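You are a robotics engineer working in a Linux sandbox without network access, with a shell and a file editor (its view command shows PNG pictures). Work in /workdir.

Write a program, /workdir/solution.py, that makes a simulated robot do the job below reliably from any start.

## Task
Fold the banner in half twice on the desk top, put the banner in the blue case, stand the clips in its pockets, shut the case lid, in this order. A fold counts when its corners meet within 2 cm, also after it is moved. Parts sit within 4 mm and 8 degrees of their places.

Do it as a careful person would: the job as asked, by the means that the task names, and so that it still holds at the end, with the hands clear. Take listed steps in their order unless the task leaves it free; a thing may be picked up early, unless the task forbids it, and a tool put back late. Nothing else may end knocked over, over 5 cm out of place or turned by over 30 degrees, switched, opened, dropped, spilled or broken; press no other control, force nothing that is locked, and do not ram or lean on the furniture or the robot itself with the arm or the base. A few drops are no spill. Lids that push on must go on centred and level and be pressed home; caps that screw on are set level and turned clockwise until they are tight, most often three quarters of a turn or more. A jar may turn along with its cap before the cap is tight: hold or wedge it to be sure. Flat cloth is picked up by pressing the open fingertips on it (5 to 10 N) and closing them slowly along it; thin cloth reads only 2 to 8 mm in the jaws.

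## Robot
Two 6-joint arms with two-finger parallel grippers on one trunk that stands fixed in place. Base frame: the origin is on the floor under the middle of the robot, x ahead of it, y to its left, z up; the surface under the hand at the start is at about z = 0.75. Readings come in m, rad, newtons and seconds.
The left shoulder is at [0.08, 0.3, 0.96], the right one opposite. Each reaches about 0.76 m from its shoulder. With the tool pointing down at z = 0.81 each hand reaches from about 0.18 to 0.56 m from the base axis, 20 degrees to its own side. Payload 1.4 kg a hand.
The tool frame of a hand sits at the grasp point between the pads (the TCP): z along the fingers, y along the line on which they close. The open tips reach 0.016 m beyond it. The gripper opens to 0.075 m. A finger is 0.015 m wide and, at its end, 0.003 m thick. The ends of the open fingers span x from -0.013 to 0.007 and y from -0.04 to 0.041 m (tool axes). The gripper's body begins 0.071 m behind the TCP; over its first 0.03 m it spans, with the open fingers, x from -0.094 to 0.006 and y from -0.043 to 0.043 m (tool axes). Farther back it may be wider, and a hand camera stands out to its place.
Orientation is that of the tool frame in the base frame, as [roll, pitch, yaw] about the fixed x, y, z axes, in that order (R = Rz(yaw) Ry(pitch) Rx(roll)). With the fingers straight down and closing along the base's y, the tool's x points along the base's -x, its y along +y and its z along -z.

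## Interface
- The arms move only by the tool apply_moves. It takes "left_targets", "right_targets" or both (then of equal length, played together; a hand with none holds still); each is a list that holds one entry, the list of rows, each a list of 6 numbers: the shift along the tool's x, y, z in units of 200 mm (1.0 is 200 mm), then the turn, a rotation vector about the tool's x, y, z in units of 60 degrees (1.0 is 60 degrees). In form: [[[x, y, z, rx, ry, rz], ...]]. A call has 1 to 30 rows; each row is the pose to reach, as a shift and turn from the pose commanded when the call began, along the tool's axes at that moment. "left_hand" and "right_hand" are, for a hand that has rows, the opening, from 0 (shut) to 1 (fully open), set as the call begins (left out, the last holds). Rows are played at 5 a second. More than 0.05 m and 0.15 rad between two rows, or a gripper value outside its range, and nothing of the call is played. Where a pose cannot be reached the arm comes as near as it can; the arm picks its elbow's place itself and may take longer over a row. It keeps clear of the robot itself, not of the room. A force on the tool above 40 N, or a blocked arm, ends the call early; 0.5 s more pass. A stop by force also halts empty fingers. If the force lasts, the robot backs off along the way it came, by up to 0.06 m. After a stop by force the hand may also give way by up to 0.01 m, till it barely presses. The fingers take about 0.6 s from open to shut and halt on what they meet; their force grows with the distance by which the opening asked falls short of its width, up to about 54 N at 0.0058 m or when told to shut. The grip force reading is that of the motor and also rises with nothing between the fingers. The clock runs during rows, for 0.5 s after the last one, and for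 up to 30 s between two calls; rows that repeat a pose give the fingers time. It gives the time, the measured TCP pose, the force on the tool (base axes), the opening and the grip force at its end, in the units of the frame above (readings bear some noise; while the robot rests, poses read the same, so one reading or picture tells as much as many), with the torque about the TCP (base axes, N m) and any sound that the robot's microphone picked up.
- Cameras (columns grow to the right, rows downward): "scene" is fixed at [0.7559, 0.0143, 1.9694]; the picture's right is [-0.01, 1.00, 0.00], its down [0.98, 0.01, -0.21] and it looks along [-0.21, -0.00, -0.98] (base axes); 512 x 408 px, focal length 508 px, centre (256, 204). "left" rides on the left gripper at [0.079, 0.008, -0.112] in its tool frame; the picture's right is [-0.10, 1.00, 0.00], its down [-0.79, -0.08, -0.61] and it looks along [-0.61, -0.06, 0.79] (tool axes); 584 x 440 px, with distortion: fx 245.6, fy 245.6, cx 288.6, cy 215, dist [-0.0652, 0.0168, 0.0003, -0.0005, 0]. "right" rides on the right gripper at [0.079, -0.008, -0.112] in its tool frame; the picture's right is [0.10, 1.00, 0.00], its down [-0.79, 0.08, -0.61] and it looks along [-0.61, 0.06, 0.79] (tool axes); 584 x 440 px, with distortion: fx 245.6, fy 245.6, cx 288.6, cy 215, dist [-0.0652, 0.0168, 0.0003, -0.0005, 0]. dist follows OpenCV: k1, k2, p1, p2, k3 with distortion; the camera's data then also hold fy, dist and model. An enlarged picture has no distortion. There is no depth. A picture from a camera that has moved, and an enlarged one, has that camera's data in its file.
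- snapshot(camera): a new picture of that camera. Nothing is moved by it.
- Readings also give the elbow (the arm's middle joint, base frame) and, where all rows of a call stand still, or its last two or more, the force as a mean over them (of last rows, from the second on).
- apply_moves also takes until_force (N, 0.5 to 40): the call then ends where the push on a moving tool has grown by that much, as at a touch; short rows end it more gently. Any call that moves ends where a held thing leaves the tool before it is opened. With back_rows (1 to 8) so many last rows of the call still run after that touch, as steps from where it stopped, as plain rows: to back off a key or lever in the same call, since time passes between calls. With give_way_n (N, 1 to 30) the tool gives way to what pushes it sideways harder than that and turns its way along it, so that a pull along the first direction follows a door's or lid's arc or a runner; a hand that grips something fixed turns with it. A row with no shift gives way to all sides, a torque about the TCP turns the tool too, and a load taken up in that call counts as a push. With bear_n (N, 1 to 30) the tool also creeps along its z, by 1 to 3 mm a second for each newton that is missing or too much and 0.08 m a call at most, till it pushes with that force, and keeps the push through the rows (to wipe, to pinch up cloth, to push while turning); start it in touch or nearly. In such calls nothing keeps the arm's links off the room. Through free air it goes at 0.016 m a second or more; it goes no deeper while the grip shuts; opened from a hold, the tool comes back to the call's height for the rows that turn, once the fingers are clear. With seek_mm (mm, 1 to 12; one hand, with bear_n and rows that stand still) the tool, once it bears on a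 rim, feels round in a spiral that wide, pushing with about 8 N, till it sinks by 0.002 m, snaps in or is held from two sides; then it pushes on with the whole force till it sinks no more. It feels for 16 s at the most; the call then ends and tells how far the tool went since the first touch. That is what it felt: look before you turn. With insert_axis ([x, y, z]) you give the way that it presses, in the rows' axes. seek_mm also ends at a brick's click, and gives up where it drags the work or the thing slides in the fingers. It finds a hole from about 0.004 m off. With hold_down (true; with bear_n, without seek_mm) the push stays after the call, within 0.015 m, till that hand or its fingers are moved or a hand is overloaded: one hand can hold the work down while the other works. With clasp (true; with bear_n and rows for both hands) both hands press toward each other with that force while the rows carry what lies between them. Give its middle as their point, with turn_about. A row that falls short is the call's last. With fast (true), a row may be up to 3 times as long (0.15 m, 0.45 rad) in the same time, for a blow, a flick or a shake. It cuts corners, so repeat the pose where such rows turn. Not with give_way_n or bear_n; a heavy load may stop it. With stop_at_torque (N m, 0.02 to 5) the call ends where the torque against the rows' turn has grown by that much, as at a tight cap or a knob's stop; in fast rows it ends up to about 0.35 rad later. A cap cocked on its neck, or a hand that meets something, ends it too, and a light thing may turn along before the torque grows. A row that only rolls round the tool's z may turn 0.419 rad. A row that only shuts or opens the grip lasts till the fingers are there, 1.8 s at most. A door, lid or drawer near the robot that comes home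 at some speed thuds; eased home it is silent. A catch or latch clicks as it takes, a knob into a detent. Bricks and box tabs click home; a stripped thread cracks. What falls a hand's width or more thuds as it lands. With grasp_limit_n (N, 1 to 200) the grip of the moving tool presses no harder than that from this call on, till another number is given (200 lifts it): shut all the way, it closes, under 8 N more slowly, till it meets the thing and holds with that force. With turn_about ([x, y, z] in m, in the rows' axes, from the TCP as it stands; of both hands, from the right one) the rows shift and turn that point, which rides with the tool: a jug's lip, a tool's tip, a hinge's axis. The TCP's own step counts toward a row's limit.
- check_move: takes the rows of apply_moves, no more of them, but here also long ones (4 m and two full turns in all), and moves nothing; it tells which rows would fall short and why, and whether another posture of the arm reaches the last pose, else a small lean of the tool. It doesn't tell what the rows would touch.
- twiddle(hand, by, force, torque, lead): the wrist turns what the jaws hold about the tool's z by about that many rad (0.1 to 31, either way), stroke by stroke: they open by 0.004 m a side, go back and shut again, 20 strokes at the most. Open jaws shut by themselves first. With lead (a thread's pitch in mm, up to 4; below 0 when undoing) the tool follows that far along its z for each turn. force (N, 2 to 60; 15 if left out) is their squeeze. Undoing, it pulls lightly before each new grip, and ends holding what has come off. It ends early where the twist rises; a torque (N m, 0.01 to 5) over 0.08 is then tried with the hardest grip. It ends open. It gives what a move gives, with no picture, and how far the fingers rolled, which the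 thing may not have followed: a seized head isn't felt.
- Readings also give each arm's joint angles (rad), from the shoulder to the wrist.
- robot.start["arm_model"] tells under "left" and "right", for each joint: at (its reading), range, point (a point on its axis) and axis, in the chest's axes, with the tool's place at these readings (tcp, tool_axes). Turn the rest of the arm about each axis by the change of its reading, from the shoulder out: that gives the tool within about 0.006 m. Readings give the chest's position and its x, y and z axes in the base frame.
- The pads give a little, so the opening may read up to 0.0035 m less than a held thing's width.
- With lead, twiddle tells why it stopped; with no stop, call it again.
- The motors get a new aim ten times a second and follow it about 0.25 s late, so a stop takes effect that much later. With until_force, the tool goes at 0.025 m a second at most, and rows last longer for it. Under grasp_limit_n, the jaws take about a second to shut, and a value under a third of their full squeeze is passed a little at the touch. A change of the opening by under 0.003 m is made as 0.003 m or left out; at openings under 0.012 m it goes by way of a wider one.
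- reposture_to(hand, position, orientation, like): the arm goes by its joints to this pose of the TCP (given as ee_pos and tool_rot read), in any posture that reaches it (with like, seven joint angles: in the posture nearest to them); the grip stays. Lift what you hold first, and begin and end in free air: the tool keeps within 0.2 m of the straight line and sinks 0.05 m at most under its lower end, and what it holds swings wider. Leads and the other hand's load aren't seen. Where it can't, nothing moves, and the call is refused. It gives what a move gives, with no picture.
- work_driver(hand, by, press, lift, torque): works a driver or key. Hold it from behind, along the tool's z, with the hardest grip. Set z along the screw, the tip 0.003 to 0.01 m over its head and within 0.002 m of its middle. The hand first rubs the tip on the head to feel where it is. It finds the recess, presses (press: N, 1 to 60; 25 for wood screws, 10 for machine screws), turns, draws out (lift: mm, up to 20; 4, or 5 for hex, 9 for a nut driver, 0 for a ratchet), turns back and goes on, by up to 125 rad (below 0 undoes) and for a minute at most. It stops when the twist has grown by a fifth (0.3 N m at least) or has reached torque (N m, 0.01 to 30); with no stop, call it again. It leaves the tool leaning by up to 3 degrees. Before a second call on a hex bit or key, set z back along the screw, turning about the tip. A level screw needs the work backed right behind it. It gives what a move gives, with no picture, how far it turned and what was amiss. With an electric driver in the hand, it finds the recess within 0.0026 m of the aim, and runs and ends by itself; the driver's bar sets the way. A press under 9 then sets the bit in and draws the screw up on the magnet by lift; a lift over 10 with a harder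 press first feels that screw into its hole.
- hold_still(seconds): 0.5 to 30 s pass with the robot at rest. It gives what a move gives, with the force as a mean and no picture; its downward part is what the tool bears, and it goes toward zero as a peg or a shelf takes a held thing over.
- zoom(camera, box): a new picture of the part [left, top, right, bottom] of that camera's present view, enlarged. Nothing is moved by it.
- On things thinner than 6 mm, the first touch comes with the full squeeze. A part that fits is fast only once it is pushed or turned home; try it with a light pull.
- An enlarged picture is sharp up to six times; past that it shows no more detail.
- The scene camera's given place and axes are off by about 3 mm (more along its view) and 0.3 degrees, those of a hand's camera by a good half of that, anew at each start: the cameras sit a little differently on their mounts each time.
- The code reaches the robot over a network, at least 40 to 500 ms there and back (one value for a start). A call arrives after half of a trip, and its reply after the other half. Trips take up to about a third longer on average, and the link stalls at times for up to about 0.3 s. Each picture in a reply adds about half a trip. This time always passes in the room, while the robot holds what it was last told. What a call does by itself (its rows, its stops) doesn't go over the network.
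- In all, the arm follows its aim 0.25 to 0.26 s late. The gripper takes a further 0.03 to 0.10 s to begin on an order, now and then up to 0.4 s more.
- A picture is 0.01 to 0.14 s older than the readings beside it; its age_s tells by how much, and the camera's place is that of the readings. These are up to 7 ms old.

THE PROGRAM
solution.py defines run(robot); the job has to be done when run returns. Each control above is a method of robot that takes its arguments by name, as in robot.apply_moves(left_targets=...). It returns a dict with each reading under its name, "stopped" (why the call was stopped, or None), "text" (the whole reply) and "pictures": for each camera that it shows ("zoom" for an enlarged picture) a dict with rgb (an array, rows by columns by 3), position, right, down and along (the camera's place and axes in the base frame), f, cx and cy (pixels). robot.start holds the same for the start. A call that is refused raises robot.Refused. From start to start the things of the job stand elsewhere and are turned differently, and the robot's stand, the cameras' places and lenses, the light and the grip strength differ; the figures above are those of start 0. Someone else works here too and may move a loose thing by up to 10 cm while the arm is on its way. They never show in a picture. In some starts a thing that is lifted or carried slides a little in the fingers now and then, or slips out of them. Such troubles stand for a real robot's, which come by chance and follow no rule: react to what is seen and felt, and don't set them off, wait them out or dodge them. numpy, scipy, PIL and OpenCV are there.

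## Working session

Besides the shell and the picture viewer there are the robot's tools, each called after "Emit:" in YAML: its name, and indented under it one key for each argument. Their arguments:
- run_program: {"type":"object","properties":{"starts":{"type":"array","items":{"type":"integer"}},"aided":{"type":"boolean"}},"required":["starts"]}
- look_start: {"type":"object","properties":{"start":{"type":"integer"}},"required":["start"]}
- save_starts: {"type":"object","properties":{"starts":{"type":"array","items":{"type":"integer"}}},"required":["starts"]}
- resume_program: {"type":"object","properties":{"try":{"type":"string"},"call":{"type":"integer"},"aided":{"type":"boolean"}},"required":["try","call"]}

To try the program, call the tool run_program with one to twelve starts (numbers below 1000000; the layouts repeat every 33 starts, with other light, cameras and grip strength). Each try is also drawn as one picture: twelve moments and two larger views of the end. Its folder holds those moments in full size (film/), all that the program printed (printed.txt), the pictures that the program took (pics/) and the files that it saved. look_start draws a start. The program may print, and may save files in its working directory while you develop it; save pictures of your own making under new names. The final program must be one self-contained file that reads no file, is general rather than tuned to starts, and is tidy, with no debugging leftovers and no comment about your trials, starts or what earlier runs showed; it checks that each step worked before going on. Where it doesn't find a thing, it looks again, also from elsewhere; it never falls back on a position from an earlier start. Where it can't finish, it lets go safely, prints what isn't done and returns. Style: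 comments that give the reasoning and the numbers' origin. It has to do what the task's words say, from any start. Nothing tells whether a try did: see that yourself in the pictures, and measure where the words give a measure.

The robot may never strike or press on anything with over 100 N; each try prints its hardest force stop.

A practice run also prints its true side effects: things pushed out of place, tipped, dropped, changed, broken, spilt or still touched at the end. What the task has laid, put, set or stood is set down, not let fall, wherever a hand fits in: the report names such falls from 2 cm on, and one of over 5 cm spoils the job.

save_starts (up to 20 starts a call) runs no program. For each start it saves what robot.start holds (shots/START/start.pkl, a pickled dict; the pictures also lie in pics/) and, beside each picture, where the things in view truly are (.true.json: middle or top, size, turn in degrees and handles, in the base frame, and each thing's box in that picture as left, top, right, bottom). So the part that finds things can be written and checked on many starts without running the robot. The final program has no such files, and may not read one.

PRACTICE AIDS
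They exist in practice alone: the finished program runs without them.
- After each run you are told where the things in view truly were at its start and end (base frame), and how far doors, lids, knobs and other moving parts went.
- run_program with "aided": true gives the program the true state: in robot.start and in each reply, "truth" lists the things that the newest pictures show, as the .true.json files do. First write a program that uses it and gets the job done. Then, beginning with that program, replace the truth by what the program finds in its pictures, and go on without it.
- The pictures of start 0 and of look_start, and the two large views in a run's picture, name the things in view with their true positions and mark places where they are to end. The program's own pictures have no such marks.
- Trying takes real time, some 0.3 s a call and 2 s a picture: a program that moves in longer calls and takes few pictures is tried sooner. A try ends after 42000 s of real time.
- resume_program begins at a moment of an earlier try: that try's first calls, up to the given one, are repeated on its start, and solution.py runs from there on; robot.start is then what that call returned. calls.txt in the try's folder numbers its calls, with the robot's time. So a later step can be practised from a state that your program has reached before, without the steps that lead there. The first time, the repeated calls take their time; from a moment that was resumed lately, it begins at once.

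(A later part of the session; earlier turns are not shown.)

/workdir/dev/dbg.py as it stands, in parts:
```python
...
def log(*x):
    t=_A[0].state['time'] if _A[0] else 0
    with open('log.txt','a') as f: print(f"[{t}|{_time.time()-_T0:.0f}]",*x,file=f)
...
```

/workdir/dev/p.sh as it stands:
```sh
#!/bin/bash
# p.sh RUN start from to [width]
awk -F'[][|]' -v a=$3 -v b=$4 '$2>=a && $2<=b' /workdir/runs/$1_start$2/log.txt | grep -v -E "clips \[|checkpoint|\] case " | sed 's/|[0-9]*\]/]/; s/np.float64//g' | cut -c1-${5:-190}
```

```bash
cd /workdir; dev/p.sh 053 112 420 760 200 | head -150
```

```text
[427.7] sheet [339,301] -0.22 w 174 d [106,111,112,133,173] ext [190,349] corners [('4', 108), ('5', 102)] A 0.034
[427.7] ROUND diagonal False back
[443.1] pinch l [500,396] ang 58 yaw 59 tilt 0.0 askew 0  press 2,-2,0 shut 12,-3,1 up 18,2,24 gap 0.0016
[452.0]    single ['[3,23,47,39]']
[455.2] trailing r exp [379,116] off [-73,-16] from holder 370 1.0
[468.7] pinch r [306,99] ang 39 yaw 78 tilt 0.1 askew 90  press 1,4,2 shut 0,3,2 up 1,-1,26 gap 0.0024
[478.9] taut 467
[478.9]    taut ['[2,24,49,38]', '[47,34,3,21]']
[478.9] lane [294,332] 0.0 cost 1.7
[485.3]    shaken [[0,0,1],[4,-16,-20],[-2,-46,-1],[2,-34,-19]] [261,366,223,391]
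[493.2] upper right striped left 0.0
[501.3] trailing r exp [375,246] off [-2,-24] from holder 377 0.7
[515.0] pinch r [373,222] ang 96 yaw 95 tilt 0.8 askew 23  press -0,-2,9 shut 18,7,7 up 24,4,32 gap 0.0016
[524.3] taut 373
[524.3]    taut ['[3,24,47,37]', '[38,45,26,1]']
[524.3] lane [294,368] 0.0 cost 5.9
[531.0]    shaken [[0,0,1],[3,3,-26],[1,-37,-29],[1,-35,-3]] [269,398,259,353]
[548.4] sheet [315,380] -0.1 w 414 d [276,286,293,296,296] ext [302,413] corners [('3', 94), ('3', 91)] A 0.114
[548.4]   TRUE 1:[5,207,1] 2:[1,-207,1] 0:[273,174,1] 3:[277,-167,10]
[548.4] ROUND turn True front
[568.0] pleat l [377,581] yaw 83 tilt 0.0 [60,36]  press 1,-1,2 shut 3,0,2 risen 1,2,-0 nipped 1,2,-0 gap 0.002 
[568.0] pleat r [337,173] yaw 88 tilt 0.5 [60,36]  press -3,-5,7 shut -1,-6,7 risen 1,0,0 nipped 0,-0,0 gap 0.0004 
[573.1] pleat r [337,173] yaw 88 tilt 0.5 [60,36]  risen 0,-1,1 nipped -1,-3,6 gap 0.0 
[578.0] sheet [319,380] -0.09 w 407 d [272,290,294,294,293] ext [301,420] corners [('0', 101), ('3', 94)] A 0.116
[578.0]   TRUE 1:[-3,202,1] 2:[-1,-202,1] 0:[271,206,1] 3:[272,-169,10]
[578.0] ROUND turn False front
[596.7] pleat l [379,580] yaw 86 tilt 0.0 [60,36]  press -3,1,3 shut -4,1,2 risen -1,-1,-0 nipped 1,1,3 gap 0.0024 
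[596.7] pleat r [343,176] yaw 88 tilt 0.5 [60,36]  press -1,-1,7 shut 1,-3,7 risen -2,0,-0 nipped -3,-4,3 gap 0.0 
[602.5] pleat r [343,176] yaw 88 tilt 0.5 [60,36]  risen -2,-1,1 nipped -1,-2,2 gap 0.0 
[607.9] sheet [322,388] -0.11 w 403 d [257,281,292,298,295] ext [309,439] corners [('0', 113), ('3', 94)] A 0.112
[607.9]   TRUE 1:[-2,205,1] 2:[1,-201,1] 0:[220,241,1] 3:[273,-150,10]
[607.9] ROUND turn False front
[626.7] pleat l [386,589] yaw 92 tilt 0.0 [60,36]  press 2,-3,3 shut 4,-3,3 risen -1,0,1 nipped -2,-0,3 gap 0.002 
[626.7] pleat r [343,186] yaw 88 tilt 0.5 [60,36]  press -2,0,7 shut 0,-2,7 risen -4,-2,2 nipped -4,-3,1 gap 0.0 
[631.0] pleat r [343,186] yaw 88 tilt 0.5 [60,36]  risen 0,-1,-1 nipped 2,-1,-1 gap 0.0 
[636.6] sheet [320,390] -0.11 w 400 d [250,276,289,295,293] ext [304,439] corners [('1', 112), ('3', 93)] A 0.11
[636.6]   TRUE 1:[4,208,1] 2:[0,-199,1] 0:[213,242,1] 3:[271,-149,10]
[636.6] ROUND turn False front
[656.8] pleat l [384,590] yaw 93 tilt 0.0 [60,36]  press 3,-3,2 shut 5,-2,2 risen 0,1,-0 nipped 0,1,0 gap 0.0024 
[656.8] pleat r [340,190] yaw 88 tilt 0.5 [60,36]  press -7,-2,8 shut -4,-3,7 risen -1,-0,0 nipped -2,-0,1 gap 0.0 
[659.9] pleat r [340,190] yaw 88 tilt 0.5 [60,36]  risen -1,1,1 nipped -1,1,0 gap 0.0 
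[664.9] sheet [319,392] -0.12 w 392 d [241,269,286,297,292] ext [304,442] corners [('5', 116), ('3', 92)] A 0.107
[664.9]   TRUE 1:[10,210,1] 2:[1,-195,1] 0:[195,249,1] 3:[273,-139,10]
[664.9] ROUND turn False front
[684.0] pleat l [385,592] yaw 98 tilt 0.0 [60,36]  press -2,1,2 shut -3,0,2 risen -1,-1,0 nipped -2,0,1 gap 0.0024 
[684.0] pleat r [338,196] yaw 88 tilt 0.5 [60,36]  press 7,5,8 shut 4,5,8 risen 0,0,-1 nipped 0,1,-1 gap 0.0 
[690.2] pleat r [338,196] yaw 88 tilt 0.5 [60,36]  risen -0,-0,-1 nipped -3,-6,-1 gap 0.0 
[695.6] sheet [333,393] -0.1 w 395 d [224,254,271,283,274] ext [291,439] corners [('2', 115), ('6', 88)] A 0.1
[695.6]   TRUE 1:[11,210,6] 2:[0,-193,1] 0:[172,247,1] 3:[258,-138,10]
[695.6] ROUND turn False front
[715.8] pleat l [394,595] yaw 104 tilt 0.0 [60,36]  press 3,-0,2 shut 2,-0,2 risen -1,-1,1 nipped -1,-1,1 gap 0.0024 
[715.8] pleat r [357,198] yaw 93 tilt 0.6 [60,36]  press 1,3,9 shut -1,4,8 risen -1,-1,-4 nipped -3,-2,-4 gap 0.0 
[721.9] pleat r [357,198] yaw 93 tilt 0.6 [60,36]  risen 2,1,0 nipped 2,1,0 gap 0.0 
[726.9] sheet [333,398] -0.14 w 381 d [217,248,271,289,277] ext [295,442] corners [('6', 126), ('3', 94)] A 0.098
[726.9]   TRUE 1:[17,213,1] 2:[2,-190,1] 0:[153,254,1] 3:[267,-125,10]
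[726.9] ROUND diagonal False front
[742.0] pinch l [377,606] ang 83 yaw 16 tilt 0.0 askew 0  press -1,-1,3 shut 7,1,4 up 18,-1,21 gap 0.0016
[750.8]    single ['[21,2,39,45]']
[754.0] trailing r exp [379,116] off [20,-4] from holder 352 0.5
```

```bash
cd /workdir; ls runs | sed 's/_start.*//' | uniq -c | tail -12; cat > dev/pl.py <<'EOF'
import re,sys,glob,numpy as np,collections
for run in sys.argv[1:]:
    rows=[]
    for f in sorted(glob.glob(f'runs/{run}_start*/log.txt')):
        for l in open(f):
            m=re.search(r'\[(\d+)\.\d\|\d+\] +pleat (\w) \[(-?\d+),(-?\d+)\] yaw (-?\d+) tilt (-?[\d.]+) \[(\d+),(\d+)\] +press (\S+) shut (\S+) risen (\S+) nipped (\S+) gap ([\d.]+)',l)
            if m and abs(float(m[6]))>=0.25: rows.append((f.split('start')[1].split('/')[0],)+m.groups())
    print('RUN',run)
    for r in rows: print(' '.join(r), '' if float(r[-1])>0.0011 else '  MISS')
EOF
python3 dev/pl.py 051 053
```

```text
      1 041
      1 042
      1 043
      1 044
      1 045
     12 046
      1 047
     12 048
      1 049
      1 050
     12 051
     12 053
RUN 051
79 410 r 323 134 93 0.3 60 36 -2,-4,4 -4,-8,4 -1,1,-2 -0,1,-2 0.002 
79 460 r 441 48 91 0.3 60 36 -1,-1,3 -4,-5,3 0,0,-0 -2,-1,0 0.002 
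81 327 r 422 78 106 0.3 60 36 -8,-4,-6 -14,-9,4 24,12,-16 9,5,-4 0.002 
81 422 r 472 29 91 0.3 60 36 -2,-1,3 -1,7,2 0,0,1 -1,-1,-3 0.0018 
81 777 r 441 130 96 0.6 60 36 7,9,6 5,16,6 -3,-3,-8 -2,-2,-8 0.002 
82 286 l 500 -31 1 0.3 60 36 -2,1,3 -1,-8,3 -1,-1,0 -0,-1,2 0.0023 
88 355 r 510 -32 92 0.3 60 36 -1,-1,3 -2,-2,3 -1,-0,-1 -5,-4,4 0.0019 
90 270 r 434 97 100 0.5 60 36 5,4,5 3,9,5 -1,-1,1 -0,0,-0 0.0019 
90 337 r 431 137 89 0.6 60 36 -3,-13,7 -3,-16,6 -0,-2,1 0,-1,1 0.0019 
90 380 r 348 112 83 0.3 60 36 -2,0,5 -21,-19,5 0,1,1 0,1,1 0.0019 
90 445 r 428 149 85 0.6 60 36 -6,-14,7 -7,-18,7 1,2,-2 1,1,-1 0.0015 
90 479 r 336 169 88 0.5 60 36 4,10,7 -0,16,6 2,0,1 1,1,3 0.0019 
90 589 r 439 118 79 0.5 60 36 -2,-9,5 -3,-15,5 5,9,-8 5,9,-8 0.0022 
90 625 r 354 116 96 0.3 60 36 -2,-0,4 0,-7,4 0,2,-2 1,2,-4 0.0019 
90 686 r 442 106 82 0.5 60 36 -1,-11,5 -1,-15,5 1,2,-4 2,1,-4 0.0   MISS
RUN 053
112 568 r 337 173 88 0.5 60 36 -3,-5,7 -1,-6,7 1,0,0 0,-0,0 0.0004   MISS
112 596 r 343 176 88 0.5 60 36 -1,-1,7 1,-3,7 -2,0,-0 -3,-4,3 0.0   MISS
112 626 r 343 186 88 0.5 60 36 -2,0,7 0,-2,7 -4,-2,2 -4,-3,1 0.0   MISS
112 656 r 340 190 88 0.5 60 36 -7,-2,8 -4,-3,7 -1,-0,0 -2,-0,1 0.0   MISS
112 684 r 338 196 88 0.5 60 36 7,5,8 4,5,8 0,0,-1 0,1,-1 0.0   MISS
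112 715 r 357 198 93 0.6 60 36 1,3,9 -1,4,8 -1,-1,-4 -3,-2,-4 0.0   MISS
112 977 r 344 183 79 0.5 60 36 0,3,7 -2,6,7 -1,-1,-1 -0,1,2 0.0   MISS
112 1008 r 339 184 81 0.5 60 36 4,5,7 4,7,7 1,-1,-2 1,-1,-2 0.0   MISS
112 1037 r 317 195 71 0.5 60 36 -2,-4,7 -2,-6,7 -0,-0,-1 -0,-2,-1 0.002 
112 1095 r 462 72 93 0.5 60 36 1,2,6 -1,6,5 -1,-1,-4 -1,-1,-4 0.0   MISS
112 1230 r 468 42 96 0.5 60 36 -1,3,6 -2,8,5 -0,0,-2 -0,1,-2 0.002 
115 401 l 507 -33 1 0.5 60 36 1,3,6 -3,5,5 1,-1,-2 -0,-1,-3 0.0   MISS
115 452 l 522 -48 -1 0.5 60 36 5,-4,6 9,-8,5 0,2,-3 -1,2,-3 0.0   MISS
115 495 l 533 -54 -2 0.6 60 36 1,-7,7 2,-8,6 1,0,-0 1,0,-0 0.0   MISS
115 1011 l 507 -31 3 0.5 60 36 1,2,5 -2,6,5 2,2,0 1,0,-4 0.0   MISS
115 1065 l 523 -35 -0 0.5 60 36 2,4,6 -1,5,5 -0,-3,-4 1,-2,-4 0.0   MISS
115 1115 l 532 -42 -2 0.5 60 36 3,-4,6 7,-6,5 -2,-0,-1 -3,-2,1 0.0   MISS
119 898 r 499 -32 96 0.3 60 36 2,-1,4 5,-3,3 -0,-0,0 -3,-1,1 0.0018 
121 565 r 515 -64 94 0.3 60 36 -1,2,3 1,1,3 1,0,-2 1,0,-3 0.0021 
123 774 r 368 105 92 0.3 60 36 1,-3,6 6,-6,5 -1,-1,0 -2,-4,1 0.0   MISS
123 805 r 360 104 91 0.3 60 36 1,-1,6 6,-4,5 2,3,-5 2,3,-5 0.0   MISS
123 832 r 357 123 96 0.3 60 36 -1,-0,6 -6,3,5 -2,-0,-2 -2,-0,-1 0.0009   MISS
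123 862 r 354 124 95 0.3 60 36 1,-1,6 5,-4,5 -0,2,-5 -1,3,-4 0.0   MISS
123 888 r 345 125 96 0.3 60 36 -1,2,6 -4,5,6 1,1,1 -2,-2,-4 0.0002   MISS
123 916 r 353 128 93 0.3 60 36 -1,-0,6 3,-5,5 1,-0,1 1,-0,1 0.0019 
123 1173 r 396 119 87 0.5 60 36 1,-1,7 1,-4,6 -0,0,0 -0,0,0 0.0019 
```

```bash
cd /workdir; diff -r src_v15 src_v16 | head -150
```

```text
diff -r src_v15/30_bannerview.py src_v16/30_bannerview.py
5a6
> PRINTED = 0.07  # the share of print in the banner's middle measures over 0.16 on its front and under 0.02 on its back
159a161,163
>     def shows_front(self):
>         return self.view.printed(self, (0.08, 0.22), (-0.1, 0.1)) > PRINTED
> 
168,169c172,176
<     def is_neat(self, width, depth, most_apart):
<         """Whether it is such a fold, with whole corners that meet. A crease that stands up takes some off the depth."""
---
>     def is_neat(self, width, depth, most_apart, hidden=0):
>         """Whether it is such a fold, with whole corners that meet; so many of its strips may be partly hidden.
> 
>         A crease that stands up takes some off the depth.
>         """
171c178
<                 and self.width > width - 0.012 and self.depths.min() > depth - 0.018)
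---
>                 and self.width > width - 0.012 and np.sort(self.depths)[hidden] > depth - 0.018)
diff -r src_v15/40_eyes.py src_v16/40_eyes.py
157,158c157,162
<     def clips_at_case(self):
<         """The pockets in which a clip is seated, and the other clips in the case and before it."""
---
>     def clips_at_case(self, served):
>         """The pockets in which a clip is seated, and the other clips in the case and before it.
> 
>         For the pockets that have been given a clip, served tells whether the hand's camera showed it seated.
>         That is the closer look, and the only one where the parked arm is in the scene camera's way.
>         """
161c165,167
<         filled, astray = [], []
---
>         due = {pocket: Clip(*case.point([POCKET_X, pocket, 0])[:2], case.yaw + np.pi / 2, CASE_FLOOR) for pocket in POCKET_YS}
>         veiled = [pocket for pocket in served if camera.sample(camera.hidden.astype(np.uint8), due[pocket].corners()[None]).any()]
>         filled, astray = [pocket for pocket in veiled if served[pocket]], [due[pocket] for pocket in veiled if not served[pocket]]
163,165c169,173
<             y = case.local(at(place, 0))[1]
<             pocket = min(POCKET_YS, key=lambda pocket: abs(pocket - y))
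<             if norm(place - case.point([POCKET_X, pocket, 0])[:2]) < 0.02 and seated_in(camera, at(case.place, 0), yawed(case.yaw), pocket):
---
>             pocket = min(POCKET_YS, key=lambda pocket: norm(place - due[pocket].place))
>             at_pocket = norm(place - due[pocket].place) < 0.025
>             if at_pocket and pocket in veiled:
>                 continue
>             if at_pocket and (seated_in(camera, at(case.place, 0), yawed(case.yaw), pocket) or served.get(pocket)):
167c175
<             elif abs(y) < 0.14:
---
>             elif abs(case.local(at(place, 0))[1]) < 0.14:
169c177
<         log('clips at case', filled, [(mm(self.case.local(at(c.place, 0))[:2] - [POCKET_X, 0]), round(np.degrees(c.yaw)), round(c.match, 2)) for c in astray])
---
>         log('clips at case', filled, 'veiled', veiled, [(mm(self.case.local(at(c.place, 0))[:2] - [POCKET_X, 0]), round(np.degrees(c.yaw)), round(c.match, 2)) for c in astray])
diff -r src_v15/50_cloth.py src_v16/50_cloth.py
213c213
<         stopped = arms.follow({p.hand: [p.pose(0.014)] for p in pinches}, 0.1, wait=1)
---
>         stopped, paths = arms.follow({p.hand: [p.pose(0.014)] for p in pinches}, 0.1, wait=1), {}
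217c217,222
<             p.shift, p.depth = lag[:2], PINCH_DEPTH - min(lag[2], 0)
---
>             # By the joints' stiffness, fingers that slope outward give more and slide that way: the hand aims deeper and back.
>             out = heading(outward(p.hand, p.tip.place))
>             slope = max(0.0, tool(p.yaw, p.tilt)[:2, 2] @ out)
>             depth, touch = PINCH_DEPTH * (1 + 1.3 * slope), min(lag[2], 0)
>             p.shift, p.depth = lag[:2] - min(1.9 * slope, 0.7) * depth * out, depth - touch
>             paths[p.hand] = [p.pose(touch, lag[:2]), p.pose(-p.depth, p.shift)]
219c224
<         return stopped or arms.follow({p.hand: [p.pose(-p.depth, p.shift)] for p in pinches}, 0.04)
---
>         return stopped or arms.follow(paths, 0.04)
diff -r src_v15/55_spread.py src_v16/55_spread.py
28a29
>         self.front_outside = None  # which way round the banner has been folded before, if it has
214,215c215
<         # The middle's share of print measured over 0.16 on the front and under 0.02 on the back.
<         hand = striped if view.printed(lane, (0.13, 0.3), (-0.08, 0.08)) > 0.07 else OTHER[striped]
---
>         hand = striped if view.printed(lane, (0.13, 0.3), (-0.08, 0.08)) > PRINTED else OTHER[striped]
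301a302,303
>             # A fold leaves its crease: with the other face up, that is a valley just where a pleat has to rise.
>             right_way_up = self.front_outside in (None, sheet.shows_front()) or turns > 4
303c305
<             if smooth and (was_smooth or turns > 2) and sheet.depths.min() > SHORT - HEM - 0.02:
---
>             if smooth and (was_smooth or turns > 2) and right_way_up and sheet.depths.min() > SHORT - HEM - 0.02:
306c308
<             log('ROUND', 'turn' if pinches else 'diagonal', smooth if pinches else folded)
---
>             log('ROUND', 'turn' if pinches else 'diagonal', smooth if pinches else folded, 'front' if sheet.shows_front() else 'back')
diff -r src_v15/60_fold.py src_v16/60_fold.py
9a10
> RIDGE_PULL = 0.007  # drawn away by the pleat at the crease, the halves lag and close in at the open side by about as much
99a101
>             self.front_outside = sheet.shows_front()
154a157,160
>             whole = held and (edge == CREASE or self.arms.gap("left") > TWO_LAYERS)
>             if held and edge == CREASE:
>                 point, axes = self.arms.aim["left"]
>                 self.arms.go("left", (point + np.append(RIDGE_PULL * strip.ahead, 0), axes), speed=0.05, despite=(LOST,))
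158c164
<             strip = held and self.measure()
---
>             strip = whole and self.measure()
207c213
<             dbg_hover(self, hand); log('   shut', mm(arms.pose(hand)[0] - arms.aim[hand][0]), arms.gap(hand), dbg_light(self, [hand]))
---
>             dbg_hover(self, hand); log('   shut', mm(arms.pose(hand)[0] - arms.aim[hand][0]), arms.gap(hand))
240c246
<         """Whether the packet's trailing end, which the hand leaves in view, is little wider than one layer."""
---
>         """Whether the packet's trailing end, which the hand leaves in view, is little wider or longer than one layer."""
248,249c254,256
<         dbg_view(view, self); dbg_spread(self, 'FOLD2 ' + mm(width), lane)
<         return width < SHORT / 2 + PACKET_APART
---
>         dbg_view(view, self); dbg_spread(self, 'FOLD2 ' + mm(width) + ' tail ' + mm(aheads.min() - lane.origin @ lane.ahead), lane)
>         # Halves that are alike end a centimetre or so ahead of the lane's start.
>         return width < SHORT / 2 + PACKET_APART and aheads.min() > lane.origin @ lane.ahead - 0.008
diff -r src_v15/65_stow.py src_v16/65_stow.py
57c57
<                 and packet.is_neat(SHORT / 2, LONG / 2, most_apart))
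---
>                 and packet.is_neat(SHORT / 2, LONG / 2, most_apart, hidden=1))
diff -r src_v15/70_clips.py src_v16/70_clips.py
247d246
<                 dbg_seated(self, pocket)
250a250,256
>     def sees_seated(self, pocket):
>         """Whether the camera of the right hand, which is just over a pocket, shows a clip seated in it."""
>         camera = self.eyes.from_hand("right")
>         case = self.eyes.case_from("right", camera)
>         dbg_pocket(self, pocket)
>         return case is not None and seated_in(camera, *case, pocket)
> 
252a259
>         served = {}
256c263
<             filled, astray = self.eyes.clips_at_case()
---
>             filled, astray = self.eyes.clips_at_case(served)
261a269
>             served.pop(empty[0], None)
271c279,281
<             if hold and not self.insert(hold, empty[0], side * np.pi / 2) and self.has_clip("right"):
---
>             if hold and self.insert(hold, empty[0], side * np.pi / 2):
>                 served[empty[0]] = self.sees_seated(empty[0])
```

```bash
cd /workdir; dev/p.sh 053 123 290 660 200 | grep -v -E "TRUE|shaken|taut \[" | head -90; python3 dev/pl.py 046 048
```

```text
[291.7] trailing r exp [360,65] off [-86,204] from holder 166 2.7
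[303.7] pinch r [274,269] ang 118 yaw 63 tilt 0.6 askew 56  press -6,-5,10 shut 6,-7,10 up 18,-4,32 gap 0.0024
[307.2] taut 296
[318.2]    single ['[20,34,24,3]']
[321.3] trailing l exp [360,180] off [45,-85] from holder 268 2.1
[327.1] STOP row 1 (left hand): the held thing left the tool
[332.3] pinch l [405,95] ang 161 yaw -5 tilt 0.0 askew 0  press -1,0,2 shut 16,3,2 up 24,-1,21 gap 0.002
[338.6] taut 359
[350.2]    single ['[22,2,36,45]']
[353.1] trailing r exp [360,65] off [-2,47] from holder 301 1.1
[364.7] pinch r [358,112] ang 87 yaw 35 tilt 0.1 askew 0  press -2,1,4 shut 16,-7,4 up 25,-3,30 gap 0.002
[372.6] taut 440
[372.6] lane [265,268] 0.0 cost 0.7
[385.6] upper right striped right 0.17
[392.8] trailing r exp [314,182] off [-15,27] from holder 347 0.4
[404.8] pinch r [299,209] ang 91 yaw 98 tilt 0.5 askew 0  press -2,-3,8 shut 14,11,7 up 22,5,31 gap 0.0
[414.8] pinch r [299,209] ang 91 yaw 98 tilt 0.5 askew 0  press 1,1,8 shut 20,6,6 up 20,-8,12 gap 0.0019
[421.7] taut 329
[421.7] lane [265,258] 0.0 cost 1.4
[444.7] sheet [329,255] -0.11 w 370 d [242,250,258,260,257] ext [272,390] corners [('11', 117), ('14', 90)] A 0.093
[444.7] ROUND turn False back
[453.8] STOP row 1 (left hand): the held thing left the tool
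[460.9] pleat l [391,445] yaw 100 tilt 0.0 [60,36]  press 3,0,1 shut 9,4,1 risen -2,-1,1 nipped -1,-1,0 gap 0.0117 
[460.9] pleat r [351,72] yaw 86 tilt 0.1 [60,36]  press -1,0,3 shut -2,3,5 risen -0,-0,0 nipped 0,0,1 gap 0.0017 
[467.5] sheet [344,287] -0.25 w 389 d [208,239,251,257,257] ext [275,418] corners [('19', 100), ('7', 112)] A 0.091
[467.5] ROUND turn False back
[483.3] pleat l [432,463] yaw 76 tilt 0.0 [60,36]  press -3,1,1 shut -6,0,0 risen -0,1,0 nipped 0,1,-0 gap 0.0019 
[483.3] pleat r [336,88] yaw 65 tilt 0.1 [60,36]  press 1,-1,3 shut 1,-4,3 risen 0,-1,0 nipped -1,-5,-0 gap 0.0027 
[488.6] taut 382
[488.6] lane [265,228] 0.0 cost 1.6
[509.7] sheet [347,250] -0.13 w 410 d [165,178,191,201,202] ext [209,419] corners [('10', 99), ('6', 92)] A 0.075
[509.7] ROUND turn False back
[525.3] pleat l [416,450] yaw 88 tilt 0.0 [60,36]  press -2,2,0 shut -3,1,-0 risen 1,1,1 nipped 8,2,5 gap 0.0022 
[525.3] pleat r [362,42] yaw 82 tilt 0.0 [60,36]  press -1,1,2 shut -0,2,2 risen -0,-1,0 nipped 0,0,2 gap 0.002 
[529.9] taut 385
[529.9] lane [265,228] 0.0 cost 1.8
[550.5] sheet [277,247] -0.06 w 408 d [239,240,241,241,244] ext [249,414] corners [('1', 93), ('4', 95)] A 0.098
[550.5] ROUND turn False back
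[565.6] pleat l [332,448] yaw 86 tilt 0.0 [60,36]  press 1,0,-0 shut 1,2,0 risen 1,1,-0 nipped 1,2,-1 gap 0.0109 
[565.6] pleat r [307,39] yaw 83 tilt 0.0 [60,36]  press 2,-0,2 shut 4,0,2 risen 0,1,-0 nipped 0,1,-0 gap 0.0022 
[570.0] sheet [281,241] -0.04 w 397 d [220,227,228,224,214] ext [229,422] corners [('0', 101), ('0', 99)] A 0.091
[570.0] ROUND turn False back
[585.6] pleat l [331,444] yaw 93 tilt 0.0 [60,36]  press -1,-0,-0 shut -3,-2,-0 risen 1,1,1 nipped 4,3,7 gap 0.0024 
[585.6] pleat r [316,35] yaw 82 tilt 0.0 [60,36]  press 0,-1,2 shut 0,-1,2 risen -0,0,1 nipped -0,1,1 gap 0.0031 
[589.8] taut 380
[589.8] lane [265,228] 0.0 cost 1.8
[611.2] sheet [304,204] 0.09 w 414 d [243,239,235,223,209] ext [247,417] corners [('2', 94), ('2', 92)] A 0.094
[611.2] ROUND turn True front
[627.2] pleat l [327,414] yaw 96 tilt 0.0 [60,36]  press -3,-1,-1 shut -2,-4,-1 risen 1,1,0 nipped -1,0,-1 gap 0.002 
[627.2] pleat r [366,2] yaw 96 tilt 0.0 [60,36]  press 4,-3,1 shut 4,-3,1 risen -1,-0,-1 nipped -1,-0,-0 gap 0.002 
[631.5] taut 389
[631.5] lane [265,258] 0.0 cost 1.8
[652.8] sheet [287,244] 0.08 w 413 d [258,247,238,234,231] ext [262,420] corners [('2', 94), ('0', 94)] A 0.099
[652.8] ROUND diagonal False back
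RUN 046
RUN 048
```

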